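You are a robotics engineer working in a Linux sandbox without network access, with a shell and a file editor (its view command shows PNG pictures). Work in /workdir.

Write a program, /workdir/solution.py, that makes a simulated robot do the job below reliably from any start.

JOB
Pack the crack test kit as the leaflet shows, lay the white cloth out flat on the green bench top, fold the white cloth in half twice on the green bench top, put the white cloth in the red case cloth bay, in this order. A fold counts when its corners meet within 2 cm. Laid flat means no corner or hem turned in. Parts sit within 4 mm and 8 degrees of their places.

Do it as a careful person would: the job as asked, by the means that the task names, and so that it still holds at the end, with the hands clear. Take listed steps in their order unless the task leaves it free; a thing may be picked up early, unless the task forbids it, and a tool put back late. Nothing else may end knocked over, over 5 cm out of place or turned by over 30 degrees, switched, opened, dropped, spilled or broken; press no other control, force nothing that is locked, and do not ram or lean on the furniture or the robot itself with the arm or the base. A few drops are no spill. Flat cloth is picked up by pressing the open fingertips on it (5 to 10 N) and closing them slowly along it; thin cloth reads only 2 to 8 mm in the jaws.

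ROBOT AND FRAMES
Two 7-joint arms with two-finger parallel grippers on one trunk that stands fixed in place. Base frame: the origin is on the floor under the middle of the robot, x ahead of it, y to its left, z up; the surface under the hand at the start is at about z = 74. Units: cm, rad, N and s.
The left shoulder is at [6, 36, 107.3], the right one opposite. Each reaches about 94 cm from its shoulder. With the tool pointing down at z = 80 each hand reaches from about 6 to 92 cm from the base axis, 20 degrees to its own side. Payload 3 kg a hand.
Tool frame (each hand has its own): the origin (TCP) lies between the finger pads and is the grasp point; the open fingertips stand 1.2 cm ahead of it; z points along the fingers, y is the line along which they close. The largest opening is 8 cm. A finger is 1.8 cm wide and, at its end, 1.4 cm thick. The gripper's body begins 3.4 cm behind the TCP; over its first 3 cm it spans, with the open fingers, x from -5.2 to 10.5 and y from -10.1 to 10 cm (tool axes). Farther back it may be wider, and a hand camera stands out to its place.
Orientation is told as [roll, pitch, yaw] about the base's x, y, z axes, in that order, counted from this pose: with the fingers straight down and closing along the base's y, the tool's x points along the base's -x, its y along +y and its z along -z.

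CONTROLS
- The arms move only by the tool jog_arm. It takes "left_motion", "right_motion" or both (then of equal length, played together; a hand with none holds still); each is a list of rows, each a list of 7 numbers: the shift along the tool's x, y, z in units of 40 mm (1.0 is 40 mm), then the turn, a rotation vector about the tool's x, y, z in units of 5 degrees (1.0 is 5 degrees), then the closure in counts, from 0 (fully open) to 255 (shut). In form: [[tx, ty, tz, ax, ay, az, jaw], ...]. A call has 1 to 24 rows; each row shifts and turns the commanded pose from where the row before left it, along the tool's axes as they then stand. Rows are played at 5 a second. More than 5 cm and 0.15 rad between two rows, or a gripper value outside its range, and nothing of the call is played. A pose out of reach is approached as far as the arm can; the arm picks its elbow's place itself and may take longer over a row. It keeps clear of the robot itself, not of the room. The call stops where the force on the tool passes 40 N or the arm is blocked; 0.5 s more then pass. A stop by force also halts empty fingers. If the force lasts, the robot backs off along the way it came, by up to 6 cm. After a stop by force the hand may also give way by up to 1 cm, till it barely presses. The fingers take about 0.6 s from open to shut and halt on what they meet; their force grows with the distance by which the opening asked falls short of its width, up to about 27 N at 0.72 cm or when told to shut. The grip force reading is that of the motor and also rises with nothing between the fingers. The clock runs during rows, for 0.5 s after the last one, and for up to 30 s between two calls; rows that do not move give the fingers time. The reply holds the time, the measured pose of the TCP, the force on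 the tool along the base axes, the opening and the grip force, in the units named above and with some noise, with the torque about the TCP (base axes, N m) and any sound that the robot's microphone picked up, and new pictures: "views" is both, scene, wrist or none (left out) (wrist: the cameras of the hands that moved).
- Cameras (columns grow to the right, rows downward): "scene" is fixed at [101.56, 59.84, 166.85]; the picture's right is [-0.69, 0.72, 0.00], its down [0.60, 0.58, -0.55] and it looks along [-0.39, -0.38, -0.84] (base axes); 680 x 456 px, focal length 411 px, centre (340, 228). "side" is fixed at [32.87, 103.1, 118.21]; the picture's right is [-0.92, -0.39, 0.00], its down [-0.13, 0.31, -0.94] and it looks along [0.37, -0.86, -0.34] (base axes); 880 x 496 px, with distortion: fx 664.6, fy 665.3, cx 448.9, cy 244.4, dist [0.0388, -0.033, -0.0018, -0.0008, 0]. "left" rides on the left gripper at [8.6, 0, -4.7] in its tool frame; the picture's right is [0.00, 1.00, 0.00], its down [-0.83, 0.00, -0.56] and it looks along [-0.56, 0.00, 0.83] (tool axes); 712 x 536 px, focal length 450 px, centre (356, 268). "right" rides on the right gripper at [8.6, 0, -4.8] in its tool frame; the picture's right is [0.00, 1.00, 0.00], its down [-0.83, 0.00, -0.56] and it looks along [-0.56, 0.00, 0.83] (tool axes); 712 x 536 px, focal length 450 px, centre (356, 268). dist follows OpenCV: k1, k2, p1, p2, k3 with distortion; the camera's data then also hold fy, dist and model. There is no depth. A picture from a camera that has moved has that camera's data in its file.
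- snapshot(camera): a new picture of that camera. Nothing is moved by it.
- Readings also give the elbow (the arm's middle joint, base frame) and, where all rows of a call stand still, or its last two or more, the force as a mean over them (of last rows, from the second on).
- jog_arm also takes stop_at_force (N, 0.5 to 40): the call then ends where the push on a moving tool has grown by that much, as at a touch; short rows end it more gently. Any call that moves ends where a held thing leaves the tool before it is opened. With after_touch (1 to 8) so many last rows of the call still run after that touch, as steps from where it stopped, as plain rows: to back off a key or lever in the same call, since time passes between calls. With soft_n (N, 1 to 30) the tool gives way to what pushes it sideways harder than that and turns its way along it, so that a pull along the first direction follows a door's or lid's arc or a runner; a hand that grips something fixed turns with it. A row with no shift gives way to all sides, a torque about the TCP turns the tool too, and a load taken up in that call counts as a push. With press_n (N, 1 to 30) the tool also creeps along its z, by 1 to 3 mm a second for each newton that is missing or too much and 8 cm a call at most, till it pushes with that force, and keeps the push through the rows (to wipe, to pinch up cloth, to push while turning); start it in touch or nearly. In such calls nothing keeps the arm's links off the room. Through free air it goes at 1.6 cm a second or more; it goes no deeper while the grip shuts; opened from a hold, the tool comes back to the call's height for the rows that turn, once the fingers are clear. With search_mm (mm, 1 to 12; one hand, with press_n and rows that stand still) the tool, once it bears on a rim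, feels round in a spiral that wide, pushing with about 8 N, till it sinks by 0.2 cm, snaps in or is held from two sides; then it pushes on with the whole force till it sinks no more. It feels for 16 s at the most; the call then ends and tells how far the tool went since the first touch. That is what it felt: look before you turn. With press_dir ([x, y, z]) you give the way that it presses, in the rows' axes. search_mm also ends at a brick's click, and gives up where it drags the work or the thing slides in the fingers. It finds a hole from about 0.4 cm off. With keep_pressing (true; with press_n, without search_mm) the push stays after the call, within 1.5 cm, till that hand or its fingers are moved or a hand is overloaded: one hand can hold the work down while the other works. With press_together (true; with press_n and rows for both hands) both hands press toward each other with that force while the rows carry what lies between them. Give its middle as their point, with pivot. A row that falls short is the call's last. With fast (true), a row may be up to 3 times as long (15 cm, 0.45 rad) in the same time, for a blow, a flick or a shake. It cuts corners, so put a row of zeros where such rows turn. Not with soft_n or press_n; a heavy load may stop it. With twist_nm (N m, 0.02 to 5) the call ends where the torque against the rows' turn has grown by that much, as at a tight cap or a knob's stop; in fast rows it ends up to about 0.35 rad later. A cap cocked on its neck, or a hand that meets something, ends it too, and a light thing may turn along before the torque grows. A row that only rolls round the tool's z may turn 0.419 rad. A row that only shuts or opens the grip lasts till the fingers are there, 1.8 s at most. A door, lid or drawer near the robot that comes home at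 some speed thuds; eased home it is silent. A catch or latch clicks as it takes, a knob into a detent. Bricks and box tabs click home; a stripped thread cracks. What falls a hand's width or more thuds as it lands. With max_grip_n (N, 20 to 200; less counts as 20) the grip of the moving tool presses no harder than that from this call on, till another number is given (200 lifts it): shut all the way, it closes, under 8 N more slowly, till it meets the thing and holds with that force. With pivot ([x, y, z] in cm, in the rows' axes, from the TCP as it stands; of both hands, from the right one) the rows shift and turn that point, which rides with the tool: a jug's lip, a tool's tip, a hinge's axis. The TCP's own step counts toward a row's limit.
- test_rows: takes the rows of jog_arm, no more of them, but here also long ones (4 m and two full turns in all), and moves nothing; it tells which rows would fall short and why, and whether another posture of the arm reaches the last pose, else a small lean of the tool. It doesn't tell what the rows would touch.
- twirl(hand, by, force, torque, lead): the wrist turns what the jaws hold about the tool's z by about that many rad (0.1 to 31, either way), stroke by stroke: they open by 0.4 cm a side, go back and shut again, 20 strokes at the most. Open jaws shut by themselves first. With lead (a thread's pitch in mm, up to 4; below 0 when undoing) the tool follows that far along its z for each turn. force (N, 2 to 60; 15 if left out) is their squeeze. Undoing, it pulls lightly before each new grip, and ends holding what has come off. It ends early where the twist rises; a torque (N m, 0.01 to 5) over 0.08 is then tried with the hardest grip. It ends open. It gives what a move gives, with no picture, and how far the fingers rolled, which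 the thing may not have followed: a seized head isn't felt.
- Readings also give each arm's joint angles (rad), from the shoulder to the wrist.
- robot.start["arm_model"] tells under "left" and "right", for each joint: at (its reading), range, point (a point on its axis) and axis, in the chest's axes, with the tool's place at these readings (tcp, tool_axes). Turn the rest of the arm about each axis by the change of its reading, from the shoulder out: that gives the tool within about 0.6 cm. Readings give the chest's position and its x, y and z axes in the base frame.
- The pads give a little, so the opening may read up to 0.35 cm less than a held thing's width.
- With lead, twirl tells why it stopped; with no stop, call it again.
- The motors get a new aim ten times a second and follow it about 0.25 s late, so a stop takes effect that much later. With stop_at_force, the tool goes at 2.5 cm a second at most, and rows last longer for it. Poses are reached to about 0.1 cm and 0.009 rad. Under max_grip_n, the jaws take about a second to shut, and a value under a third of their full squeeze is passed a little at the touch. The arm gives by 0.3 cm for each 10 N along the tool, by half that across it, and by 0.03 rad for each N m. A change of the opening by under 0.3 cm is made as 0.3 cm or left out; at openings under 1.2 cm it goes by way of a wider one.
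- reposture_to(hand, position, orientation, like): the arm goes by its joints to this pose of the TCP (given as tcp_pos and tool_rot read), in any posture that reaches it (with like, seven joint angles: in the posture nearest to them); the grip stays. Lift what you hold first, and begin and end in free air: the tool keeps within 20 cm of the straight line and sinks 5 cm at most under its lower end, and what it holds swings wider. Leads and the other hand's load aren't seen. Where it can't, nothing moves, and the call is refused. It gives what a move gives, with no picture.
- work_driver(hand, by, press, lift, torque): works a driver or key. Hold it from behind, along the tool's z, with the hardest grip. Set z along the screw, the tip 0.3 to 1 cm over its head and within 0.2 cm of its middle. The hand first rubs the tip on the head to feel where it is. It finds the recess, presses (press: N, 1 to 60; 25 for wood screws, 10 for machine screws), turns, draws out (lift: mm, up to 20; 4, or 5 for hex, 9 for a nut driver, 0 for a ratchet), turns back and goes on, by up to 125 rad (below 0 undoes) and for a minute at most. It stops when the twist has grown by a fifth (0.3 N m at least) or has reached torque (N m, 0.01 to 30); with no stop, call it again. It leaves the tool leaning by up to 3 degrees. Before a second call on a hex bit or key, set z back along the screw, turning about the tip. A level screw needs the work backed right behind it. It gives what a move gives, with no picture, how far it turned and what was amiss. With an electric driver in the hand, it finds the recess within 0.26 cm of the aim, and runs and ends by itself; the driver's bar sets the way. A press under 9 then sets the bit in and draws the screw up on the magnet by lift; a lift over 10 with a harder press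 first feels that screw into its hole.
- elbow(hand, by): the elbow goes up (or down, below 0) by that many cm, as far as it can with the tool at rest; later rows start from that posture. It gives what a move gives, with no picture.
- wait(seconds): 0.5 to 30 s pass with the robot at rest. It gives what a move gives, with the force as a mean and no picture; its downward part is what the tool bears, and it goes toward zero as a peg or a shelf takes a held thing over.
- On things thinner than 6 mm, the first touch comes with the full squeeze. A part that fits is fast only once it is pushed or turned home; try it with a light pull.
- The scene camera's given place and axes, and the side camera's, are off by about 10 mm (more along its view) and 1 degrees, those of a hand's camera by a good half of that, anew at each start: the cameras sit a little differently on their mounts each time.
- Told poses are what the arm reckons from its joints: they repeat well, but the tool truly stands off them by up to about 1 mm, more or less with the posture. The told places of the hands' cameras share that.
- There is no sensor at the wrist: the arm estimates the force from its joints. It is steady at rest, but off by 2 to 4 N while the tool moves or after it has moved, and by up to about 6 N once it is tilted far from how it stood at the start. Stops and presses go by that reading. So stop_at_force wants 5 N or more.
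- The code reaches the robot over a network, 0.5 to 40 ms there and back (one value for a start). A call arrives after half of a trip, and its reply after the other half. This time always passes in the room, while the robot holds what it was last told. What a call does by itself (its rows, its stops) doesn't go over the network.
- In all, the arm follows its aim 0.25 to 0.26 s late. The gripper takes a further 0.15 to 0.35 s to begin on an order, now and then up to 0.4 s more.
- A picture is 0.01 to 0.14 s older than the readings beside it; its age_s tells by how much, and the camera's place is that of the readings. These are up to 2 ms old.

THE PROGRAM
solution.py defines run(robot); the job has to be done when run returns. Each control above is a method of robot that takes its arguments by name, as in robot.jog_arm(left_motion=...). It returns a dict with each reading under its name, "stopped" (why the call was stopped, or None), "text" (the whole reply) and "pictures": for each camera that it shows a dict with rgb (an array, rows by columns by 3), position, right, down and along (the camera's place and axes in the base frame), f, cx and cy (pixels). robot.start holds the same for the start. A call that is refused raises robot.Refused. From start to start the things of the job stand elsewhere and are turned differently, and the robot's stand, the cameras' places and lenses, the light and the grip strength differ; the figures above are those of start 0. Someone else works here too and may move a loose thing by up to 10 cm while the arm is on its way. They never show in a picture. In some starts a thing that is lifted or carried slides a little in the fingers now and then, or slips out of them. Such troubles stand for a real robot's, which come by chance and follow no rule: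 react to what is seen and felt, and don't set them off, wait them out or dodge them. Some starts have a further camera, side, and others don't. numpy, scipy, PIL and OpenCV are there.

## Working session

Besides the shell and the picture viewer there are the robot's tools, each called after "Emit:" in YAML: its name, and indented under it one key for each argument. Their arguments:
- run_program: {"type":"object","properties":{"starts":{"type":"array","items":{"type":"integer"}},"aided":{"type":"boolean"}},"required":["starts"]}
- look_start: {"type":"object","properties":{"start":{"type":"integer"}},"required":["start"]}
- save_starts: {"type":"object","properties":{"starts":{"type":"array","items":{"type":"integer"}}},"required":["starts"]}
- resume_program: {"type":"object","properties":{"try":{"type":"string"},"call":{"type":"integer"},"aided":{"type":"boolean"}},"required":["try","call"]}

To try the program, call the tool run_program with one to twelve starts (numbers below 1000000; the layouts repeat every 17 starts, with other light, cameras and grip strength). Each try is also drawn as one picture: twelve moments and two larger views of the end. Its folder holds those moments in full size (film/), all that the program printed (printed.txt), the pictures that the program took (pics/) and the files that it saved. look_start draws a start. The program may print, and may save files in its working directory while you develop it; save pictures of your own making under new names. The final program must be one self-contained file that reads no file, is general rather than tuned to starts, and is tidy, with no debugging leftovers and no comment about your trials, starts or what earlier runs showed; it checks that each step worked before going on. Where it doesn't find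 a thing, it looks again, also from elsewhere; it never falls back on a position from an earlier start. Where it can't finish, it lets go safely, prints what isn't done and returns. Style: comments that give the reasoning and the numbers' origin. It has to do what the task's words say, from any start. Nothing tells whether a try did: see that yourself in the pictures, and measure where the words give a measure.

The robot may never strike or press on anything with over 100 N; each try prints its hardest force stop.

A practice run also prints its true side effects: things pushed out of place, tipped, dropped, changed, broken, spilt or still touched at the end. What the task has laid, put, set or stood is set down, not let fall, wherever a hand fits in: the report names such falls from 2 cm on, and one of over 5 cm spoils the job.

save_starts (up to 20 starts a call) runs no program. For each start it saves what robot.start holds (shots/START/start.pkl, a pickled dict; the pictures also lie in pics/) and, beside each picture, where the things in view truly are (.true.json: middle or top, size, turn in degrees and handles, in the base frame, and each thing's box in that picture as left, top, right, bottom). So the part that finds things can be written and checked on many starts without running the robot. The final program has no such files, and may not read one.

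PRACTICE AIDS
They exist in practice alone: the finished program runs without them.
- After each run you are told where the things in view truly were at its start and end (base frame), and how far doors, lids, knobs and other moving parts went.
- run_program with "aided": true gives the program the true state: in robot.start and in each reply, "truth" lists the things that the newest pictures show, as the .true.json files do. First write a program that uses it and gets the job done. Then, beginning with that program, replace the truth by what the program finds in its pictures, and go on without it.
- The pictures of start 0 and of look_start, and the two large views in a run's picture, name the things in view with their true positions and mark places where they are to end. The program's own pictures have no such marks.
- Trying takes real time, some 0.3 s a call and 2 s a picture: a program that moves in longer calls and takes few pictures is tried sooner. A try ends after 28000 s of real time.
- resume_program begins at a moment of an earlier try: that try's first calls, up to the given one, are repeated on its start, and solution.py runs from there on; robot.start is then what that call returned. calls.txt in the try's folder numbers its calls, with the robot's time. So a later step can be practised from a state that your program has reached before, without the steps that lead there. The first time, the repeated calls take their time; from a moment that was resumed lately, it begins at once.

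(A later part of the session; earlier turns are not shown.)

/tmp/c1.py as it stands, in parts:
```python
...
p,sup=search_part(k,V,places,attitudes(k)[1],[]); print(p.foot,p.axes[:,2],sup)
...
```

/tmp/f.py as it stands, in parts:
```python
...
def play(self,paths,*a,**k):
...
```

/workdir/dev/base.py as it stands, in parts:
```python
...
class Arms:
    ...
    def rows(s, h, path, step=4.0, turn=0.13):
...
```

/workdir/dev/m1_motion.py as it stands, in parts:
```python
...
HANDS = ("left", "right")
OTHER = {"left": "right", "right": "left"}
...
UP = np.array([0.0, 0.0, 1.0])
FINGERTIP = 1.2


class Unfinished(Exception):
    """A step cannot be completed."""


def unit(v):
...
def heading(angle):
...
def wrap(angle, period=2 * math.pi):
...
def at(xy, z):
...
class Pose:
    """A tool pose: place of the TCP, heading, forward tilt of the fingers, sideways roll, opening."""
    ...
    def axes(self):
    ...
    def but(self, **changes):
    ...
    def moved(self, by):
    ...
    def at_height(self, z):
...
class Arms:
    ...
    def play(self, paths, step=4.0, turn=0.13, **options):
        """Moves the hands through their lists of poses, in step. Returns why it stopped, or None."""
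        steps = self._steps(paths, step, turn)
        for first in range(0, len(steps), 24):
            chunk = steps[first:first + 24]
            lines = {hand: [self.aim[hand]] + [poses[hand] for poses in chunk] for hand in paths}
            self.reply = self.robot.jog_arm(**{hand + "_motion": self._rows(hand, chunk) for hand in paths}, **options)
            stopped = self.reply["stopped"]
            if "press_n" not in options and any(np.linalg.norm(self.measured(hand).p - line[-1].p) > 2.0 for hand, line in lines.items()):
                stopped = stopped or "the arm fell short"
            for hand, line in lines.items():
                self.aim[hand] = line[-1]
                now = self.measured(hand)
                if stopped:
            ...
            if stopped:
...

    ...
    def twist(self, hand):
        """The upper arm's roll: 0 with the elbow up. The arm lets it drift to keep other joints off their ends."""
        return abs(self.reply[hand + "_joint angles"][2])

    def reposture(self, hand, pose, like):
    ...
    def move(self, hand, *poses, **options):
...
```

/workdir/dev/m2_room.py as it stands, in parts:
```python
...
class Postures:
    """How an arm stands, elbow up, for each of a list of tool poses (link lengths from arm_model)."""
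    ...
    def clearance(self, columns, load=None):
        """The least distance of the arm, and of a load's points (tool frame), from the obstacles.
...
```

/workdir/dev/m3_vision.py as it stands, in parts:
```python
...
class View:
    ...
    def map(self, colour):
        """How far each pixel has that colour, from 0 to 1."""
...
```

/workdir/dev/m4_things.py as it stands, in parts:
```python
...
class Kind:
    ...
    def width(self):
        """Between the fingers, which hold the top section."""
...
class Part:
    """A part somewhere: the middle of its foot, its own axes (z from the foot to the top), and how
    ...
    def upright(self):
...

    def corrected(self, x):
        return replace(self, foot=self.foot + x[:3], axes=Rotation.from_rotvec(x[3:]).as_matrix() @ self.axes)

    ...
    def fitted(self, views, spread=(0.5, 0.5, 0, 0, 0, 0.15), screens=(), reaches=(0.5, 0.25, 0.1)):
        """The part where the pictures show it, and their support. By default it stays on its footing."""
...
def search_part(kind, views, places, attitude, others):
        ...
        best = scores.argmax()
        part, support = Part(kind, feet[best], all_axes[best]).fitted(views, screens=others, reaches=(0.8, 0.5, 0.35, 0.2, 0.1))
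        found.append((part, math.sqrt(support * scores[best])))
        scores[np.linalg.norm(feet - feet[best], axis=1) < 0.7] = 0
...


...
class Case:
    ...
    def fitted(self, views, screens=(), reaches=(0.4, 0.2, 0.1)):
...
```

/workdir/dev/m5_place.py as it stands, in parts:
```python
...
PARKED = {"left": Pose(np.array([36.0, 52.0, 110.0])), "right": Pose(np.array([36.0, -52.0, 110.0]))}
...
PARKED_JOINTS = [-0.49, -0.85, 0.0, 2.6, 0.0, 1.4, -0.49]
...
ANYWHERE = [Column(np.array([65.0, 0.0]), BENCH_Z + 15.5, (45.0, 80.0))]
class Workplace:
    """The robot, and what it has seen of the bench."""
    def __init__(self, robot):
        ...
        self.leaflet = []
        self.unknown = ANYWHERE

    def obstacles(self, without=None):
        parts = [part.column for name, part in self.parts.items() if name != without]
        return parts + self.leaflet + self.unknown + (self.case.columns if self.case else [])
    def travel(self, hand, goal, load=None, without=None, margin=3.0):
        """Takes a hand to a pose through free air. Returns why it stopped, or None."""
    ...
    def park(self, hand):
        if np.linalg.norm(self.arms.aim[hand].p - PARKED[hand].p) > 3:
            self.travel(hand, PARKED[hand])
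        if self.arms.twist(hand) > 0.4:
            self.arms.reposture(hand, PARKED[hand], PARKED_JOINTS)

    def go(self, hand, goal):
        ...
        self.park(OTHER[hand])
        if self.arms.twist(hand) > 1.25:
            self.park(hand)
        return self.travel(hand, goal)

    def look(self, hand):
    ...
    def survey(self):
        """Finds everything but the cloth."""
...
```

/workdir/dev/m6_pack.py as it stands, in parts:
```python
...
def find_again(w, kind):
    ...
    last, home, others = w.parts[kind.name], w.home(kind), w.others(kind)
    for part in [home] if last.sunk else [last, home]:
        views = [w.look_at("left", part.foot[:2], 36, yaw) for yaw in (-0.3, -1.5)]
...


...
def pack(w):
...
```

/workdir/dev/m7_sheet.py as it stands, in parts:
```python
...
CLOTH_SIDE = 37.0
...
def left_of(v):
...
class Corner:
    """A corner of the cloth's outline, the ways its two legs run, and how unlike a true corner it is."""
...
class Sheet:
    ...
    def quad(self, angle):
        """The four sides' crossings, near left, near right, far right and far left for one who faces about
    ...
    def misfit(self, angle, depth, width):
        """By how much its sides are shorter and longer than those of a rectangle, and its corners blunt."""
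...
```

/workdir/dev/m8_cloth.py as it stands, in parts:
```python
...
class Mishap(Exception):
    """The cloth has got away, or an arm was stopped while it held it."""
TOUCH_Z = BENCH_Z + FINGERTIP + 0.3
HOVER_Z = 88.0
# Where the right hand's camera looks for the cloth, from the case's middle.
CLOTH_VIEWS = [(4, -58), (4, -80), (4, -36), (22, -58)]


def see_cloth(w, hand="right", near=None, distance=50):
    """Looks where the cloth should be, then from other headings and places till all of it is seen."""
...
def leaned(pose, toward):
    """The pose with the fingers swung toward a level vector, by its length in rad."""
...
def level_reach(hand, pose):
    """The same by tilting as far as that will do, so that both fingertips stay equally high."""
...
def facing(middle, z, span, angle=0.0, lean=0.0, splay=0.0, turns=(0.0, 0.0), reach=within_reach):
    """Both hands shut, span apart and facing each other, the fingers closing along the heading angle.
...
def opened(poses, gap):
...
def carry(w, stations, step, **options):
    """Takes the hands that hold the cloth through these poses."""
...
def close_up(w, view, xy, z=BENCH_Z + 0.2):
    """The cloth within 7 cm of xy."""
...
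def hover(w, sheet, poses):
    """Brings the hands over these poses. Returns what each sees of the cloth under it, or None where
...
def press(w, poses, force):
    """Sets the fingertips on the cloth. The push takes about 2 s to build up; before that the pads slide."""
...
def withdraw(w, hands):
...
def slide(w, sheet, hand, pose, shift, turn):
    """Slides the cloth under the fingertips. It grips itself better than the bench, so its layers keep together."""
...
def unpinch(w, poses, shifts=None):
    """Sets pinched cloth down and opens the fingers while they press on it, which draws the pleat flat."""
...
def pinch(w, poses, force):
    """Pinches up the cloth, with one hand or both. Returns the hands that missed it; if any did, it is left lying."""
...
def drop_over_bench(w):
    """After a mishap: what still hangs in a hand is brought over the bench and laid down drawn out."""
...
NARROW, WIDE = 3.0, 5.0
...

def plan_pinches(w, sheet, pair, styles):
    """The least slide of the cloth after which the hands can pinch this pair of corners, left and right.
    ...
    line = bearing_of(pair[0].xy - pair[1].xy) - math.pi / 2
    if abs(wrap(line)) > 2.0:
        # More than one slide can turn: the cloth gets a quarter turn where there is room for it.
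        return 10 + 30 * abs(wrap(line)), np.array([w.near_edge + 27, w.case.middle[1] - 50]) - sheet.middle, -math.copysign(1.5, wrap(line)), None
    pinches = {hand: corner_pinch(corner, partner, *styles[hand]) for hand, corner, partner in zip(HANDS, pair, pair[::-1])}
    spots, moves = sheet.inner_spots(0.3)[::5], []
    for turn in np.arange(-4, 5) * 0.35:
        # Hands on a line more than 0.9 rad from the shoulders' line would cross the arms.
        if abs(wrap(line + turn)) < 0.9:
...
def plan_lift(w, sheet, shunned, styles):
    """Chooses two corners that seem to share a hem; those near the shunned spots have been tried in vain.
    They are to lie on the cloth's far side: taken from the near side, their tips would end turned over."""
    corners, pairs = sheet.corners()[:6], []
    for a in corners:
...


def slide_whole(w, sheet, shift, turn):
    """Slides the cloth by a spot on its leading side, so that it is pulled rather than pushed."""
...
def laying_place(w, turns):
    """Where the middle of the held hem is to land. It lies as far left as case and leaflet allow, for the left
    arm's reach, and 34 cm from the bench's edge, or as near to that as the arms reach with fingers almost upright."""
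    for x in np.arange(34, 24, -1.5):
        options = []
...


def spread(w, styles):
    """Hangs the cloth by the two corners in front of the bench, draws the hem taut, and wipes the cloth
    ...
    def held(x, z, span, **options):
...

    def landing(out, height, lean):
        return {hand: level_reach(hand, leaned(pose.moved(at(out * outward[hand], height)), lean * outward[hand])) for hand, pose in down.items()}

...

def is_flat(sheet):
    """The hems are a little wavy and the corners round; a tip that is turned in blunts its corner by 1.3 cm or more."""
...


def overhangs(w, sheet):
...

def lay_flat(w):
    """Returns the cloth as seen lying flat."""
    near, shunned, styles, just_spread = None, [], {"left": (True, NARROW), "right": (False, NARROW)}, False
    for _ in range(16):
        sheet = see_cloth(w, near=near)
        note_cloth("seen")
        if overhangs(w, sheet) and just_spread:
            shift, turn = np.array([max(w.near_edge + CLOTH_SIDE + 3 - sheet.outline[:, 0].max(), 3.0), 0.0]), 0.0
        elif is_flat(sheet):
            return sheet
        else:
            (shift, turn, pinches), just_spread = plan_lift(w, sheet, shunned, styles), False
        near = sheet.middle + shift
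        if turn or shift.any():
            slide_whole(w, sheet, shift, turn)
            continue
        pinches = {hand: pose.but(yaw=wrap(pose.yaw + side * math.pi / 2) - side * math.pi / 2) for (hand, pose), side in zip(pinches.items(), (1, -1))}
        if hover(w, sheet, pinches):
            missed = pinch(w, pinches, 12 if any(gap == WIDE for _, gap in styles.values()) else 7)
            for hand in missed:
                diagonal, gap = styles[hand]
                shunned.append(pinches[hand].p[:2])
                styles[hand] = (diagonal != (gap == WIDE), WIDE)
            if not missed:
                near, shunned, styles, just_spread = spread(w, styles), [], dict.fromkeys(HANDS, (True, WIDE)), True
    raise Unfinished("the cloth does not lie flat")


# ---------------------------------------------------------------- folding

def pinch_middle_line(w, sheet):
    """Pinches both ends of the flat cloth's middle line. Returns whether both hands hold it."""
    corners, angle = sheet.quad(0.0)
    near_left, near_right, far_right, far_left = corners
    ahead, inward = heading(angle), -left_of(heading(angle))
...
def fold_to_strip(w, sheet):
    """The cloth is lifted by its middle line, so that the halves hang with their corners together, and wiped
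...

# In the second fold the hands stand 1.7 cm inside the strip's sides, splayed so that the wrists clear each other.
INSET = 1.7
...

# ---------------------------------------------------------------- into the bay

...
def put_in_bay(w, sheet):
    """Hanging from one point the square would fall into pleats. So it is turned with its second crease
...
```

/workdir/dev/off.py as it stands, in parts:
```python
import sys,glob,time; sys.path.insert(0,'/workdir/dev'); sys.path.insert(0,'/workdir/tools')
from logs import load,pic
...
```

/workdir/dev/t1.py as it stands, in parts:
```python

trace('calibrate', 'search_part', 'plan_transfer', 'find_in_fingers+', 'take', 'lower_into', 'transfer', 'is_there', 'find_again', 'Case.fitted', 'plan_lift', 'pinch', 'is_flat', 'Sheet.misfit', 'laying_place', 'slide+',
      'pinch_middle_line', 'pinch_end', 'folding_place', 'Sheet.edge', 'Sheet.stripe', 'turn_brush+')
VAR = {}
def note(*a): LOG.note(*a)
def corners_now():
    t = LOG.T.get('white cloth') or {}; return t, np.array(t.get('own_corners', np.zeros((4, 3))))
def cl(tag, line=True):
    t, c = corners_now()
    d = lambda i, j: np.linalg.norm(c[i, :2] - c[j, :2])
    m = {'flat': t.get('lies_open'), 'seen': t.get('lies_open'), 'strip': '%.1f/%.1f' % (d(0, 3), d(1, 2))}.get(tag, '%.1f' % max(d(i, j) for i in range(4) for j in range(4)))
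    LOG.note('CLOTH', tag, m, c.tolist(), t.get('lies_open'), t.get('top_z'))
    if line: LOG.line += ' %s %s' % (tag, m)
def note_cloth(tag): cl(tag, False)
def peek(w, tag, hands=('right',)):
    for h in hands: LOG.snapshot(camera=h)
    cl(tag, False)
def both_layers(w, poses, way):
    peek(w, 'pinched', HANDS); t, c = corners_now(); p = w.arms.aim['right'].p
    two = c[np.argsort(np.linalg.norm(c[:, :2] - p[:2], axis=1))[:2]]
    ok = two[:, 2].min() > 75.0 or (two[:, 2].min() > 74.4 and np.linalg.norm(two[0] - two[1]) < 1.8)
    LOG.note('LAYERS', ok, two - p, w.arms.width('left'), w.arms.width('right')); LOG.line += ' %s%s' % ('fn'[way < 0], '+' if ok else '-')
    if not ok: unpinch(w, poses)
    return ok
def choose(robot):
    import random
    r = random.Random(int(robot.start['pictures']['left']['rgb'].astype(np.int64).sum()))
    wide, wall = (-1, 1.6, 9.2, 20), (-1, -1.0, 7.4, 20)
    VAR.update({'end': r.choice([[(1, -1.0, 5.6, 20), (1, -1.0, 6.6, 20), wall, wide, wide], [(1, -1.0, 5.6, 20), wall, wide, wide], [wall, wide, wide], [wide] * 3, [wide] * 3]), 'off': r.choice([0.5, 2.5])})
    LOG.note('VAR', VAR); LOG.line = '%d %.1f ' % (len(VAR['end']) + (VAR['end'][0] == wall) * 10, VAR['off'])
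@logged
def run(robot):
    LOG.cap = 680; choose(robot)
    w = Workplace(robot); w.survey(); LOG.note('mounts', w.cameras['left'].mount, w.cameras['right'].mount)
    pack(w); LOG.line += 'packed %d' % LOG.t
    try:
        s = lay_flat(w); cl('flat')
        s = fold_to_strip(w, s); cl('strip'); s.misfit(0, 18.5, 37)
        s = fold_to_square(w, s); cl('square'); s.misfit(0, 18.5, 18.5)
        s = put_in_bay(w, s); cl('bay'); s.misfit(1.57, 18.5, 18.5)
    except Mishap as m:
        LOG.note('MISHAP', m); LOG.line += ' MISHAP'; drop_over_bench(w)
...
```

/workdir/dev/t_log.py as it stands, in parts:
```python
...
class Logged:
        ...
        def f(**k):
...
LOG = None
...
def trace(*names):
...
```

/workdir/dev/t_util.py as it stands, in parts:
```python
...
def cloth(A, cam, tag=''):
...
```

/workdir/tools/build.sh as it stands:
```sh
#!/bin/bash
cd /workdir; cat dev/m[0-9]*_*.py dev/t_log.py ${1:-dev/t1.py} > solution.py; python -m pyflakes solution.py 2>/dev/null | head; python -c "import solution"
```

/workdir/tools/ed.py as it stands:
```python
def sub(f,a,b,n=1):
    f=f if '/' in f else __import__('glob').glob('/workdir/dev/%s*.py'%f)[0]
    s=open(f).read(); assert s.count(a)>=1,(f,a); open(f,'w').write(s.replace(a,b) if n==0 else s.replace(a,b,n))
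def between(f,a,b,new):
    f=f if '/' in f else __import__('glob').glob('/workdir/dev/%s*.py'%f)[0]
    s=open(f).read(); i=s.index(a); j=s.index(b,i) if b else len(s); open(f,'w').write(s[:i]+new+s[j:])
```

View /workdir/view/a.png

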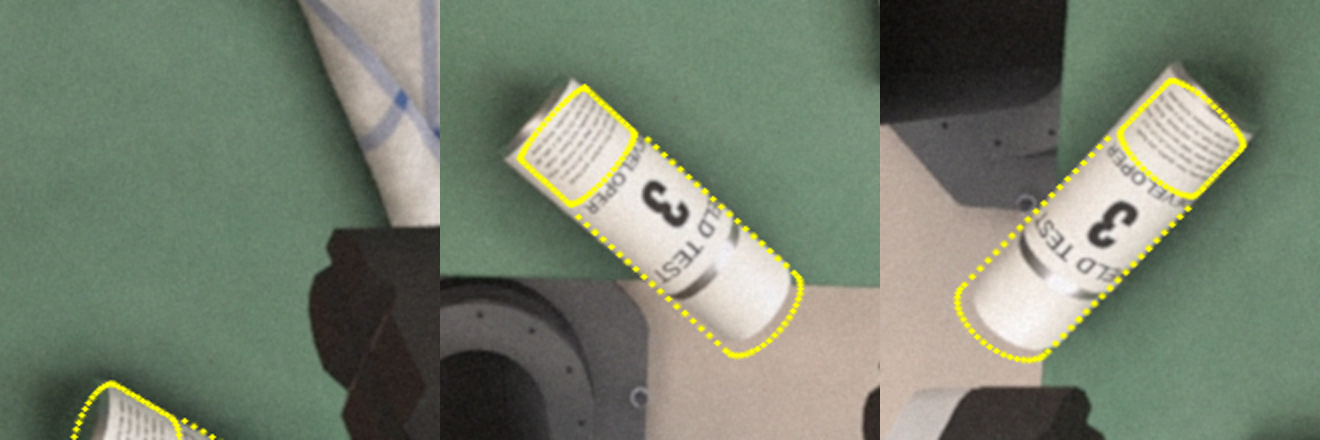

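```bash
cd /workdir && cat > /tmp/e1.py <<'E'
import sys; sys.path.insert(0,'/workdir/tools')
from ed import *
# --- lying parts: either way round
sub('m4','''        part, support = Part(kind, feet[best], all_axes[best]).fitted(views, screens=others, reaches=(0.8, 0.5, 0.35, 0.2, 0.1))
''','''        guess = Part(kind, feet[best], all_axes[best])
        part, support = max((option.fitted(views, screens=others, reaches=(0.8, 0.5, 0.35, 0.2, 0.1)) for option in guess.lookalikes()),
                            key=lambda fit: fit[1])
''')
sub('m4','''    def corrected(self, x):
        return replace(self, foot=self.foot + x[:3]''','''    def lookalikes(self):
        """Colours alone do not tell a lying can's cap from its foot, nor just where it ends."""
        if self.upright or self.kind.height < 12:
            return [self]
        along = self.axes[:, 2]
        reverse = replace(self, foot=self.foot + self.kind.height * along, axes=self.axes * [-1, 1, -1])
        return [replace(part, foot=part.foot + shift * along) for part in (self, reverse) for shift in (-1.2, 0, 1.2)]

    def corrected(self, x):
        return replace(self, foot=self.foot + x[:3]''')
sub('m6','''    for part in [home] if last.sunk else [last, home]:''','''    for part in [last, home] if last.upright and not last.sunk else [home]:''')
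# --- contorted arms
sub('m1','''        """The upper arm's roll: 0 with the elbow up. The arm lets it drift to keep other joints off their ends."""
        return abs(self.reply[hand + "_joint angles"][2])''','''        """How far the upper arm has rolled from elbow up, or the forearm beyond the 0.7 rad that sideways leans need.
        The arm lets both drift to keep other joints off their ends."""
        joints = self.reply[hand + "_joint angles"]
        return max(abs(joints[2]), abs(joints[4]) - 0.7)''')
sub('m5','''        if np.linalg.norm(self.arms.aim[hand].p - PARKED[hand].p) > 3:
            self.travel(hand, PARKED[hand])
        if self.arms.twist(hand) > 0.4:
            self.arms.reposture(hand, PARKED[hand], PARKED_JOINTS)
''','''        arms = self.arms
        stuck = np.linalg.norm(arms.aim[hand].p - PARKED[hand].p) > 3 and self.travel(hand, PARKED[hand])
        if stuck:
            arms.move(hand, arms.aim[hand].at_height(PARKED[hand].p[2]))
        if stuck or arms.twist(hand) > 0.4:
            arms.reposture(hand, PARKED[hand], PARKED_JOINTS)
''')
sub('m5','''        if self.arms.twist(hand) > 1.25:
            self.park(hand)
        return self.travel(hand, goal)
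''','''        if self.arms.twist(hand) < 1.25 and not self.travel(hand, goal):
            return None
        self.park(hand)
        return self.travel(hand, goal)
''')
E
python /tmp/e1.py && python /tmp/c1.py | head -3; cat /tmp/f.py
```

```text
[81, 83, 85]
{'name': 'white developer can', 'centre': [38.5, -6.2, 76.6], 'size': [5.2, 5.2, 15.0], 'yaw': -38.0, 'tilt': 90, 'foot_top_z': [73.3, 79.9]}
[43.02 -0.37 76.6 ] [-0.61 -0.79 -0.  ] 0.9453966984526824
# dry run of the cloth steps with a fake robot that only integrates rows
__name__='x'
exec(open('/workdir/dev/o5.py').read())
import pickle
VAR={'end':[eval(sys.argv[2])],'off':2.5}
def peek(*a): pass
def both_layers(*a): return True
def note(*a): pass
def note_cloth(t): pass
class Fake:
    def __init__(s):
        s.P={'left':(np.array([36.,52,110]),TOOL_DOWN.copy(),8.),'right':(np.array([36.,-52,110]),TOOL_DOWN.copy(),8.)}; s.n=0; s.start=s.rep(); s.worst=[]
    def rep(s):
        r={'stopped':None,'text':''}
        for h,(p,R,g) in s.P.items():
            r.update({h+'_tcp_pos':p,h+'_tool_rot':Rotation.from_matrix(R@TOOL_DOWN).as_euler('xyz'),h+'_width':max(g,.3),h+'_grip_force':20 if g<.1 else 0,h+'_wrist_force':[0,0,0],h+'_joint angles':[0]*7})
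        return r
    def test_rows(s,**k): return {'text':''}
    def jog_arm(s,**k):
        for h in HANDS:
            rows=k.get(h+'_motion',[]); assert len(rows)<=24
            for r in rows:
                p,R,g=s.P[h]; assert np.linalg.norm(r[:3])*4<=5 and np.linalg.norm(r[3:6])*5/57.3<=.15,r
                s.P[h]=(p+R@np.array(r[:3])*4,R@Rotation.from_rotvec(np.array(r[3:6])*5,degrees=True).as_matrix(),8-r[6]*8/255)
            s.n+=len(rows)/ (2 if len([x for x in k if 'motion' in x])==2 else 1)
        return s.rep()
def rect(c,a,d,wd):
    s=Sheet.__new__(Sheet); s.low=np.array([20.,-80]); g=lattice(np.arange(700),np.arange(1300)).reshape(700,1300,2)*CELL+s.low
    l=np.abs((g-c)@turn_z(a)[:2,:2]); s.mask=(l[...,0]<d/2)&(l[...,1]<wd/2); s.area=s.mask.sum()*.01; s.found=s.whole=True; s.light=s.mask*1.; s.blue=s.mask*0.
    contour = max(cv2.findContours(s.mask.astype(np.uint8), cv2.RETR_EXTERNAL, cv2.CHAIN_APPROX_NONE)[0], key=len); s.outline=s.low+CELL*contour[:,0,::-1]; s.middle=np.array(c,float); s.depth=CELL*ndimage.distance_transform_edt(s.mask); return s
class Near:
    def edge(s,*a): return 0.
    def stripe(s,*a): return 0.
close_up=lambda *a:Near()
_play=Arms.play
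import traceback
def play(self,paths,*a,**k):
    who=[f.name for f in traceback.extract_stack() if f.name not in ('<module>','play','move','carry','travel','go','park','set_gap')]
    steps=self._steps(paths,2.0,.13)
    for h in paths:
        P=Postures(h,[q[h] for q in steps]); sp=P.spare.min(); cl=P.clearance(W.obstacles()).min()
        if sp<0 or cl<.3: print('   !!',h,who[-2:],'spare %.1f clear %.1f'%(sp,cl))
    return _play(self,paths,*a,**k)
Arms.play=play
for n in eval(sys.argv[1]):
    w,T=fake(n); W=w; w.robot=Fake(); w.arms=Arms(w.robot); e,cy=w.near_edge,w.case.middle[1]
    for k in KINDS: w.parts[k.name]=w.home(k)
    class V:
        def project(s,p): return p
        def read(s,p,c): return np.zeros(3)
    w.look=lambda h:V()
    lx,y=laying_place(w,(math.pi/4,0)); fp,fa=folding_place(w); R=turn_z(fa)[:2,:2]
    print(n,'case',w.case.middle,'line',lx,y-cy,'place',fp-(e,cy),'margin %.1f'%folding_margin(w,fp,fa),fa)
    Q=[rect((e+22,y),.1,33,37),rect((e+22,y),0,37,37),rect((e+20,cy-45),0,18.5,37),rect(fp+R@(18.5,9.25),fa,37,18.5),rect(fp+R@(11,9.25),fa,18.5,18.5),rect(w.case.xy((-8.5,-38)),1.55,18.5,18.5)]
    def see_cloth(w,hand='right',near=None,distance=50):
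        w.look_at(hand,Q[0].middle,distance,0.); return Q.pop(0) if len(Q)>1 else Q[0]
    def see_in_bay(w): return rect(w.case.xy(Case.BAY),1.55,18.5,18.5)
    def slide_whole(*a): print('slide',a[2:]); Q.insert(0,rect(a[1].middle+a[2],.1+a[3],33,37))
    s=lay_flat(w); s=fold_to_strip(w,s); s=fold_to_square(w,s); put_in_bay(w,s); print('  rows',w.robot.n); drop_over_bench(w)
```

```bash
cd /workdir && cp dev/m8_cloth.py /tmp/m8_055.py && cat > /tmp/e2.py <<'E'
import sys; sys.path.insert(0,'/workdir/tools')
from ed import *
sub('m1','''class Unfinished(Exception):''','''FELL_SHORT = "the arm fell short"


class Unfinished(Exception):''')
sub('m1','''FINGERTIP = 1.2


FELL''','''FINGERTIP = 1.2
FELL''')
sub('m1','stopped = stopped or "the arm fell short"','stopped = stopped or FELL_SHORT')
sub('m5','''        if self.arms.twist(hand) < 1.25 and not self.travel(hand, goal):
            return None
        self.park(hand)
        return self.travel(hand, goal)
''','''        stopped = FELL_SHORT if self.arms.twist(hand) > 1.25 else self.travel(hand, goal)
        if stopped != FELL_SHORT:
            return stopped
        self.park(hand)
        return self.travel(hand, goal)
''')
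# ---- lay flat
between('m8','''    if abs(wrap(line)) > 2.0:''','''    pinches = {hand: corner_pinch''','')
sub('m8','''    for turn in np.arange(-4, 5) * 0.35:
''','''    # Rumpled cloth is stiff enough to be turned by the fingertips; open cloth would wrinkle.
    for turn in [0.0] if is_open(sheet) else np.arange(-4, 5) * 0.35:
''')
sub('m8','''def plan_pinches(''','''def is_open(sheet):
    """Whether the cloth is spread out, but for pleats and turned tips."""
    return sheet.area > 0.85 * CLOTH_SIDE ** 2


def far_corners(sheet):
    """Of an open cloth, left and right. One whose tip is turned in counts from its crease."""
    near_left, near_right, far_right, far_left = sheet.quad(0.0)[0]
    pair = []
    for xy, ends in ((far_left, (far_right, near_left)), (far_right, (far_left, near_right))):
        legs, blunt = tuple(unit(end - xy) for end in ends), np.linalg.norm(sheet.outline - xy, axis=1).min()
        pair.append(Corner(xy + max(blunt - 0.6, 0) * unit(sum(legs)), legs, 0.0))
    return pair


def plan_pinches(''')
sub('m8','corners, pairs = sheet.corners()[:6], []','corners, pairs = far_corners(sheet) if is_open(sheet) else sheet.corners()[:6], []')
sub('m8','''    arm's reach, and 34 cm from the bench's edge, or as near to that as the arms reach with fingers almost upright."""
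    for x in np.arange(34, 24, -1.5):''','''    arm's reach, and 34 cm from the bench's edge (more where that edge is close to the robot), or as near
    to that as the arms reach with fingers almost upright."""
    for x in np.arange(max(34, 64 - w.near_edge), 24, -1.5):''')
between('m8','''    def landing(out, height, lean):''','''def is_flat(''','''    def landing(ahead, out, height, lean):
        return {hand: level_reach(hand, leaned(pose.moved(at([ahead, 0] + out * outward[hand], height)), lean * outward[hand]))
                for hand, pose in down.items()}

    # The tips that stick out under the fingers roll under if they touch while hanging straight, so they are swung
    # outward. The way in is shallow, since slack left by a steep one would stay as a pleat along the hem.
    shorter, back = max(gap for _, gap in styles.values()) - NARROW, VAR["back"].pop(0)
    note("back", back)
    carry(w, [held(x, z - shorter, span) for x, z in ((-3.2, 114), (-3.2, 105), (11.5, 103), (0.62 * end, 75.2 + 0.44 * end))]
          + [landing(-5, 0, 2.6, 0.45)], 2.0)
    carry(w, [landing(0, 0, 1.0 + back / 2, 0.45)], 1.0)
    peek(w, "over", HANDS)
    carry(w, [landing(0, 0.8 - back, 0.4, 0.0)], 0.8)
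    peek(w, "down", HANDS)
    unpinch(w, {hand: pose.but(gap=styles[hand][1] + 0.6) for hand, pose in landing(0, 0.8 - back, 0, 0).items()},
            {hand: at((styles[hand][1] / 2 + 1 + back) * outward[hand], 0) for hand in HANDS})
    return np.array([edge + end - 13, y])


def smooth(w, sheet):
    """Strokes the cloth out over each far corner while the other hand holds its middle down. That draws out
    pleats, and then the finger slips on the taut cloth."""
    corners, angle = sheet.quad(0.0)
    for hand, corner in zip(HANDS, corners[[3, 2]]):
        out, other = unit(corner - corners.mean(0)), OTHER[hand]
        poses = facing(corners.mean(0), TOUCH_Z, 0, angle, splay=SPLAY, reach=lambda hand, pose: pose)
        end = level_reach(hand, poses[hand].but(p=at(corner + 0.5 * out, TOUCH_Z)))
        poses = {hand: end.moved(at(-10 * out, 0)), other: level_reach(other, poses[other].moved(at(-5 * out, 0)))}
        if hover(w, sheet, poses) and press(w, poses, 5):
            w.arms.play({hand: [w.arms.aim[hand].moved(at(10 * out, 0))], other: [w.arms.aim[other]]}, step=0.7, press_n=5)
        withdraw(w, HANDS)
        peek(w, "stroked", (hand,))


''')
between('m8','''def lay_flat(w):''','''# ---------------------------------------------------------------- folding''','''def lay_flat(w):
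    """Returns the cloth as seen lying flat."""
    near, shunned, styles, spreads, strokes = None, [], {"left": (True, NARROW), "right": (False, NARROW)}, 0, 0
    for _ in range(20):
        sheet = see_cloth(w, near=near)
        near = sheet.middle
        note_cloth("seen")
        if spreads and overhangs(w, sheet) and not shunned and sheet.outline[:, 0].max() < w.near_edge + CLOTH_SIDE + 6:
            shift, turn = np.array([max(w.near_edge + CLOTH_SIDE + 3 - sheet.outline[:, 0].max(), 3.0), 0.0]), 0.0
        elif is_flat(sheet):
            return sheet
        elif is_open(sheet) and strokes < 2 * spreads:
            smooth(w, sheet)
            strokes += 1
            continue
        else:
            shift, turn, pinches = plan_lift(w, sheet, shunned, styles)
        if turn or shift.any():
            slide_whole(w, sheet, shift, turn)
            near = near + shift
            continue
        pinches = {hand: pose.but(yaw=wrap(pose.yaw + side * math.pi / 2) - side * math.pi / 2) for (hand, pose), side in zip(pinches.items(), (1, -1))}
        if hover(w, sheet, pinches):
            missed = pinch(w, pinches, 12 if any(gap == WIDE for _, gap in styles.values()) else 7)
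            for hand in missed:
                diagonal, gap = styles[hand]
                shunned.append(pinches[hand].p[:2])
                styles[hand] = (diagonal != (gap == WIDE), WIDE)
            if not missed:
                near, shunned, styles, spreads = spread(w, styles), [], dict.fromkeys(HANDS, (True, WIDE)), spreads + 1
    raise Unfinished("the cloth does not lie flat")


''')
# ---- second fold
between('m8','''# In the second fold the hands stand''','''# ---------------------------------------------------------------- into the bay''','''# In the second fold the hands stand 1.7 cm inside the strip's sides, and the pads' middles 1.6 and 9.2 cm from
# its end: only so wide a pinch, pressed with 20 N, makes the lower layer buckle along with the upper one.
SPAN, OUTER_PAD, INNER_PAD = CLOTH_SIDE / 2 - 2 * 1.7, 1.6, 9.2
END_GAP = INNER_PAD - OUTER_PAD - 1.4
# Towed 7.5 cm over the bench, the rest of the strip trails almost straight behind the fingers.
TRAIL = CLOTH_SIDE - INNER_PAD - 1.5


def over_strip(corner, angle, ahead, height, lean=0.0):
    """Both hands over the strip that runs from this near right corner toward the heading angle."""
    middle = corner + ahead * heading(angle) + CLOTH_SIDE / 4 * left_of(heading(angle))
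    return facing(middle, TOUCH_Z + height, SPAN, angle, lean, SPLAY, reach=level_reach)


def folding_place(w):
    """Where the strip's near right corner is to lie: 40 cm or more from the shoulders, as an arm cannot
    gauge its push closer in, and as far left as case and leaflet leave room for the left arm."""
    def room(corner):
        poses = [over_strip(corner, 0.0, ahead, height)["left"] for ahead, height in ((3, 0), (19, 9), (TRAIL, 7.2))]
        return min(Postures("left", poses).clearance(w.obstacles()).min(), 2.5)

    return max((np.array([max(w.near_edge + 4, 46.0), w.case.middle[1] - y]) for y in range(48, 60)), key=room)


def pinch_end(w, sheet, angle):
    """Pinches the strip's near end. Returns whether both hands hold both layers."""
    ahead, right, depth = heading(angle), -left_of(heading(angle)), (INNER_PAD + OUTER_PAD) / 2
    corner = sheet.quad(angle)[0][1]
    poses = opened(over_strip(corner, angle, depth, 0), END_GAP)
    seen = hover(w, sheet, poses)
    if not seen:
        return False
    sideways = seen["right"].edge(corner + depth * ahead, right)
    for hand, pose in poses.items():
        poses[hand] = pose.moved(at(sideways * right - seen[hand].edge(pose.p[:2] - depth * ahead + (hand == "left") * right, -ahead) * ahead, 0))
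    note_cloth("before")
    if pinch(w, poses, 20):
        return False
    peek(w, "pinched", HANDS); note("widths", *map(w.arms.width, HANDS))
    # One doubled layer reads up to 0.3 cm in the jaws.
    if min(map(w.arms.width, HANDS)) > 0.31:
        return True
    unpinch(w, poses)
    return False


def see_near_end(w, corner, angle):
    """The near right corner and the heading of the strip that lies under the hands, as their cameras see it."""
    ahead, left = heading(angle), left_of(heading(angle))
    seen = {hand: close_up(w, w.look(hand), corner + across * left) for hand, across in zip(HANDS, (14, 2))}
    ends = {hand: -seen[hand].edge(corner + across * left, -ahead) for hand, across in zip(HANDS, (14, 2))}
    corner = corner + ends["right"] * ahead
    corner = corner - seen["right"].edge(corner + 1.5 * ahead, -left) * left
    note("near end", corner, angle, ends); note_cloth("near end")
    return corner, angle + np.clip((ends["right"] - ends["left"]) / 12, -0.05, 0.05)


def fold_to_square(w, sheet):
    """A pinched end keeps its direction, so one that is simply carried over ends turned back as a flap. Hence the
    strip is taken by its near end, wiped over the bench's edge so that it lies behind the hands, and that end is
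    brought back onto the other. Returns the square as seen, the second crease far and the first on the left."""
    place, angle = folding_place(w), -math.pi / 2
    for _ in range(7):
        corners, angle = sheet.quad(angle)
        middle = corners.mean(0)
        if abs(angle) > 0.2 or np.linalg.norm(corners[1] - place) > 3:
            goal = place + (CLOTH_SIDE / 2, CLOTH_SIDE / 4)
            slide(w, sheet, "right", Pose(at(middle, TOUCH_Z), angle + math.pi / 2), goal - middle, -angle)
            middle, angle = goal, 0.0
        elif pinch_end(w, sheet, angle):
            break
        sheet = see_cloth(w, near=middle, distance=44)
    else:
        raise Mishap("the second fold was not pinched")
    edge, length = np.array([w.near_edge, place[1]]), CLOTH_SIDE - INNER_PAD
    carry(w, [over_strip(corners[1], angle, 8, 14)] + [over_strip(edge, 0.0, -3.2, length + up) for up in (2.2, -3.8)], 2.2)
    peek(w, "hanging")
    carry(w, [over_strip(edge, 0.0, x, height) for x, height in ((10, length - 5), (20, 14))] + [over_strip(place, 0.0, TRAIL, 7.2)], 1.8)
    peek(w, "laid")
    carry(w, [over_strip(place, 0.0, x, height, lean) for x, height, lean in ((19, 9, 0.0), (9.5, 6, -0.45))], 1.5)
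    corner, angle = see_near_end(w, place, 0.0)
    # The tips touch down on the end below while the fingers draw back from them, which lays them out. The near
    # finger then pins all four corners while the far one opens and pushes the pleat out into the crease.
    landing = OUTER_PAD + 0.7 + w.arms.width("right") / 2
    carry(w, [over_strip(corner, angle, landing - VAR["over"], 3.0, -0.45)], 1.0)
    peek(w, "landing", HANDS)
    carry(w, [over_strip(corner, angle, landing, 0.9)], 0.6)
    peek(w, "landed", HANDS)
    unpinch(w, opened(over_strip(corner, angle, landing, 0.5), 8.0), dict.fromkeys(HANDS, at(3.6 * heading(angle), 0)))
    peek(w, "released", HANDS)
    return see_cloth(w, near=corner + CLOTH_SIDE / 4 * (heading(angle) + left_of(heading(angle))), distance=36)


''')
sub('m8','''HOVER_Z = 88.0
''','''HOVER_Z = 88.0
# Hands that work less than 20 cm apart are splayed so far, for the wrists to clear each other.
SPLAY = 0.2
''')
E
python /tmp/e2.py; grep -n "def unpinch" -A 11 dev/m8_cloth.py
```

```text
125:def unpinch(w, poses, shifts=None):
126-    """Sets pinched cloth down and opens the fingers while they press on it, which draws the pleat flat."""
127-    arms, shifts = w.arms, shifts or dict.fromkeys(poses, np.zeros(3))
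128-    arms.play({hand: [pose.moved(UP * 0.2).but(gap=0.0)] for hand, pose in poses.items()}, step=0.7)
129-    start = {hand: arms.aim[hand] for hand in poses}
130-    opening = [0] * 6 + [0.4, 0.6, 0.8] + [1] * 7
131-    arms.play({hand: [start[hand].moved(way * shifts[hand]).but(gap=share * pose.gap) for share, way in zip(opening, np.clip(np.arange(-6, 10) / 7, 0, 1))]
132-               for hand, pose in poses.items()}, step=9.0, press_n=6)
133-    withdraw(w, poses)
134-
135-
136-def pinch(w, poses, force):
```

```bash
cd /workdir && cat > /tmp/e3.py <<'E'
import sys; sys.path.insert(0,'/workdir/tools')
from ed import *
between('m8','''    start = {hand: arms.aim[hand] for hand in poses}
    opening''','''def pinch(w, poses, force):''','''    rows, shares = {}, np.clip(np.arange(-7, 16) / 12, 0, 1)
    for hand, pose in poses.items():
        start, width = arms.aim[hand], arms.width(hand)
        # The fingers begin about one row after the arm, so they are told one row earlier.
        rows[hand] = [start.moved(way * shifts[hand]).but(gap=share and width + share * (pose.gap - width)) for way, share in zip(shares, shares[1:])]
    arms.play(rows, step=9.0, press_n=7)
    withdraw(w, poses)


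''')
sub('m8','''    unpinch(w, opened(over_strip(corner, angle, landing, 0.5), 8.0), dict.fromkeys(HANDS, at(3.6 * heading(angle), 0)))''',
'''    unpinch(w, opened(over_strip(corner, angle, landing, 0.5), END_GAP + 1), dict.fromkeys(HANDS, at((END_GAP / 2 + 0.1) * heading(angle), 0)))''')
open('/workdir/dev/m9_main.py','w').write('''

# ---------------------------------------------------------------- the job

def stow_cloth(w):
    """After a mishap the cloth is spread and folded anew."""
    for _ in range(3):
        try:
            w.doing = 1
            flat = lay_flat(w)
            w.doing = 2
            square = fold_to_square(w, fold_to_strip(w, flat))
            w.doing = 3
            return put_in_bay(w, square)
        except Mishap as mishap:
            reason = mishap
            drop_over_bench(w)
    raise Unfinished(reason)


STEPS = ["packing the kit", "laying the cloth flat", "folding it twice", "putting it in the bay"]


def run(robot):
    w = Workplace(robot)
    try:
        w.survey()
        pack(w)
        stow_cloth(w)
    except Unfinished as reason:
        print(f"Not done: {', '.join(STEPS[w.doing:])} ({reason}).")
    for hand in HANDS:
        w.park(hand)
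''')
sub('m5','''        self.unknown = ANYWHERE

''','''        self.unknown = ANYWHERE
        self.doing = 0

''')
open('/workdir/dev/t1.py','w').write('''
trace('calibrate', 'search_part', 'plan_transfer', 'find_in_fingers+', 'take', 'lower_into', 'transfer', 'is_there', 'find_again', 'Case.fitted', 'plan_lift', 'pinch', 'is_flat', 'Sheet.misfit', 'laying_place', 'slide+',
      'pinch_middle_line', 'pinch_end', 'folding_place', 'Sheet.edge', 'Sheet.stripe', 'turn_brush+', 'drop_over_bench')
VAR = {}
def note(*a): LOG.note(*a)
def corners_now():
    t = LOG.T.get('white cloth') or {}; return t, np.array(t.get('own_corners', np.zeros((4, 3))))
def cl(tag, line=True):
    t, c = corners_now()
    d = lambda i, j: np.linalg.norm(c[i, :2] - c[j, :2])
    m = {'flat': t.get('lies_open'), 'seen': t.get('lies_open'), 'strip': '%.1f/%.1f' % (d(0, 3), d(1, 2))}.get(tag, '%.1f' % max(d(i, j) for i in range(4) for j in range(4)))
    LOG.note('CLOTH', tag, m, c.tolist(), t.get('lies_open'), t.get('top_z'))
    if line: LOG.line += ' %s %s' % (tag, m)
def note_cloth(tag): cl(tag, False)
def peek(w, tag, hands=('right',)):
    for h in hands: LOG.snapshot(camera=h)
    cl(tag, False)
def choose(robot):
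    import random
    r = random.Random(int(robot.start['pictures']['left']['rgb'].astype(np.int64).sum()))
    VAR.update({'back': [r.choice([0, 0, 1.0, 1.0, 2.0])] + [1.5] * 20, 'off': r.choice([0.5, 2.5]), 'over': r.choice([0.5, 1.3])})
    LOG.note('VAR', VAR); LOG.line = 'b%.0f o%.1f f%.1f' % (VAR['back'][0], VAR['over'], VAR['off'])
def after(name, f):
    g = globals()[name]
    def h(*a, **k):
        try: r = g(*a, **k)
        except (Mishap, Unfinished) as e: LOG.note('RAISED', name, e); LOG.line += ' !' + name; raise
        f(r, *a); return r
    globals()[name] = h
def mark(t): LOG.line += t
after('pack', lambda r, w: (LOG.note('mounts', w.cameras['left'].mount, w.cameras['right'].mount), mark(' packed %d' % LOG.t)))
after('spread', lambda *a: mark(' S')); after('smooth', lambda *a: mark('m'))
after('lay_flat', lambda *a: cl('flat'))
after('fold_to_strip', lambda s, *a: (cl('strip'), s.misfit(0, 18.5, 37)))
after('fold_to_square', lambda s, *a: (cl('square'), s.misfit(0, 18.5, 18.5)))
after('put_in_bay', lambda s, *a: (cl('bay'), s.misfit(1.57, 18.5, 18.5)))
real_run = run
@logged
def run(robot):
    LOG.cap = 720; choose(robot); real_run(robot); mark(' t%d' % LOG.t)
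''')
E
python /tmp/e3.py; bash tools/build.sh
sed -i "s/^VAR=.*/VAR={'back':[1.0]*999,'off':2.5,'over':1.0}/; s/fp,fa=folding_place(w)/fp,fa=folding_place(w),0./; s/,'margin %.1f'%folding_margin(w,fp,fa),fa)/)/" /tmp/f.py
sed -i "s/Q=\[rect((e+22,y),.1,33,37),rect((e+22,y),0,37,37),/Q=[rect((e+22,y),.1,33,37),rect((e+22,y),.1,34,37),rect((e+22,y),0,37,37),/; s/r.update({h+'_tcp_pos':p,h+'_tool_rot':Rotation.from_matrix(R@TOOL_DOWN).as_euler('xyz'),h+'_width':max(g,.3)/r.update({h+'_tcp_pos':p,h+'_tool_rot':Rotation.from_matrix(R@TOOL_DOWN).as_euler('xyz'),h+'_width':max(g,.4)/" /tmp/f.py
python /tmp/f.py "(2,3,8,11,14,15)" 2>&1 | cut -c1-150
```

```text
2 case [55.5 30. ] line 34.0 -46.0 place [ 11.8 -48. ]
   !! left ['spread', 'unpinch'] spare 7.0 clear -0.2
   !! left ['lay_flat', 'smooth'] spare 2.8 clear -0.1
   !! right ['pinch', 'press'] spare -0.1 clear 6.3
   !! right ['pinch', 'press'] spare -0.3 clear 4.5
   !! right ['pinch', 'press'] spare -0.3 clear 4.5
   !! right ['pinch_end', 'pinch'] spare -0.3 clear 4.5
   !! right ['pinch_end', 'pinch'] spare -0.1 clear 6.2
   !! left ['fold_to_square'] spare -0.3 clear 3.3
   !! right ['fold_to_square'] spare -0.7 clear 3.3
   !! left ['fold_to_square', 'unpinch'] spare -0.3 clear 3.9
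   !! right ['fold_to_square', 'unpinch'] spare -0.7 clear 4.6
   !! left ['fold_to_square', 'unpinch'] spare -0.3 clear 3.9
   !! right ['fold_to_square', 'unpinch'] spare -0.7 clear 4.6
   !! right ['unpinch', 'withdraw'] spare -0.0 clear 6.6
  rows 921.0
3 case [50.5 20. ] line 34.8 -43.0 place [ 16.8 -48. ]
   !! right ['lay_flat', 'spread'] spare -0.3 clear 2.7
   !! right ['smooth', 'press'] spare -0.1 clear 6.3
   !! right ['smooth', 'press'] spare -0.3 clear 4.5
   !! right ['smooth', 'press'] spare -0.3 clear 4.5
   !! left ['lay_flat', 'smooth'] spare 2.5 clear -0.8
   !! right ['lay_flat', 'smooth'] spare -0.3 clear 4.5
   !! left ['smooth', 'withdraw'] spare 3.1 clear -0.8
   !! right ['smooth', 'withdraw'] spare -0.0 clear 6.5
   !! right ['pinch', 'press'] spare -0.2 clear 4.5
   !! right ['pinch', 'press'] spare -0.2 clear 4.5
   !! right ['pinch_end', 'pinch'] spare -0.2 clear 4.5
   !! right ['fold_to_square'] spare -0.5 clear 3.3
   !! right ['fold_to_square', 'unpinch'] spare -0.5 clear 4.6
   !! right ['fold_to_square', 'unpinch'] spare -0.5 clear 4.6
   !! right ['see_cloth', 'look_at'] spare -1.6 clear 17.4
  rows 942.0
8 case [65.5 35. ] line 31.0 -52.0 place [  4. -48.]
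slide (array([-4.,  2.]), 0.0)
   !! left ['smooth', 'press'] spare 3.3 clear -0.9
   !! left ['smooth', 'press'] spare 3.3 clear -0.9
   !! left ['lay_flat', 'smooth'] spare 0.8 clear -2.2
   !! left ['smooth', 'withdraw'] spare 1.2 clear -0.4
   !! left ['fold_to_square'] spare -0.2 clear 3.3
   !! right ['fold_to_square'] spare -0.4 clear 3.3
   !! left ['fold_to_square', 'unpinch'] spare -0.2 clear 3.9
   !! right ['fold_to_square', 'unpinch'] spare -0.4 clear 4.6
   !! left ['fold_to_square', 'unpinch'] spare -0.2 clear 3.9
   !! right ['fold_to_square', 'unpinch'] spare -0.4 clear 4.6
  rows 925.0
11 case [60.5 20. ] line 31.0 -47.0 place [  6.8 -48. ]
slide (array([-4.,  2.]), 0.0)
   !! left ['lay_flat', 'smooth'] spare 0.9 clear -3.1
   !! left ['smooth', 'withdraw'] spare 1.3 clear -1.7
   !! right ['pinch', 'press'] spare -0.2 clear 4.5
   !! right ['pinch', 'press'] spare -0.2 clear 4.5
   !! right ['pinch_end', 'pinch'] spare -0.2 clear 4.5
   !! right ['fold_to_square'] spare -0.5 clear 3.3
   !! right ['fold_to_square', 'unpinch'] spare -0.5 clear 4.6
   !! right ['fold_to_square', 'unpinch'] spare -0.5 clear 4.6
  rows 941.0
14 case [45.5 35. ] line 39.8 -43.0 place [ 21.8 -48. ]
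   !! right ['smooth', 'press'] spare -0.8 clear 6.3
   !! right ['smooth', 'press'] spare -1.0 clear 4.5
   !! right ['smooth', 'press'] spare -1.0 clear 4.5
   !! left ['lay_flat', 'smooth'] spare 0.4 clear -0.8
   !! right ['lay_flat', 'smooth'] spare -1.0 clear 4.5
   !! left ['smooth', 'withdraw'] spare 1.3 clear -0.8
   !! right ['smooth', 'withdraw'] spare -0.8 clear 6.5
   !! left ['see_cloth', 'look_at'] spare -0.2 clear 10.6
   !! right ['pinch', 'press'] spare -0.0 clear 6.3
   !! left ['pinch', 'press'] spare -0.1 clear 3.8
   !! right ['pinch', 'press'] spare -0.3 clear 4.5
   !! left ['pinch', 'press'] spare -0.1 clear 3.8
   !! right ['pinch', 'press'] spare -0.3 clear 4.5
   !! left ['pinch_end', 'pinch'] spare -0.1 clear 3.8
   !! right ['pinch_end', 'pinch'] spare -0.3 clear 4.5
   !! right ['pinch_end', 'pinch'] spare -0.1 clear 6.2
   !! left ['fold_to_square'] spare -0.5 clear 3.3
   !! right ['fold_to_square'] spare -0.6 clear 3.3
   !! left ['fold_to_square', 'unpinch'] spare -0.5 clear 3.9
   !! right ['fold_to_square', 'unpinch'] spare -0.7 clear 4.6
   !! left ['fold_to_square', 'unpinch'] spare -0.5 clear 3.9
   !! right ['fold_to_square', 'unpinch'] spare -0.7 clear 4.6
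   !! right ['see_cloth', 'look_at'] spare -2.2 clear 17.4
   !! left ['put_in_bay'] spare -1.1 clear 1.6
  rows 932.0
15 case [55.5 40. ] line 34.0 -52.0 place [ 11.8 -49. ]
   !! left ['spread', 'unpinch'] spare 8.0 clear -0.2
   !! left ['pinch', 'press'] spare -0.2 clear 4.5
   !! right ['pinch', 'press'] spare -0.2 clear 4.5
   !! left ['pinch', 'press'] spare -0.2 clear 4.5
   !! right ['pinch', 'press'] spare -0.2 clear 4.5
   !! left ['pinch_end', 'pinch'] spare -0.2 clear 4.5
   !! right ['pinch_end', 'pinch'] spare -0.2 clear 4.5
   !! left ['fold_to_square'] spare -0.6 clear 3.3
   !! right ['fold_to_square'] spare -0.6 clear 3.3
   !! left ['fold_to_square', 'unpinch'] spare -0.6 clear 4.6
   !! right ['fold_to_square', 'unpinch'] spare -0.6 clear 4.6
   !! left ['fold_to_square', 'unpinch'] spare -0.6 clear 4.6
   !! right ['fold_to_square', 'unpinch'] spare -0.6 clear 4.6
  rows 914.0
```

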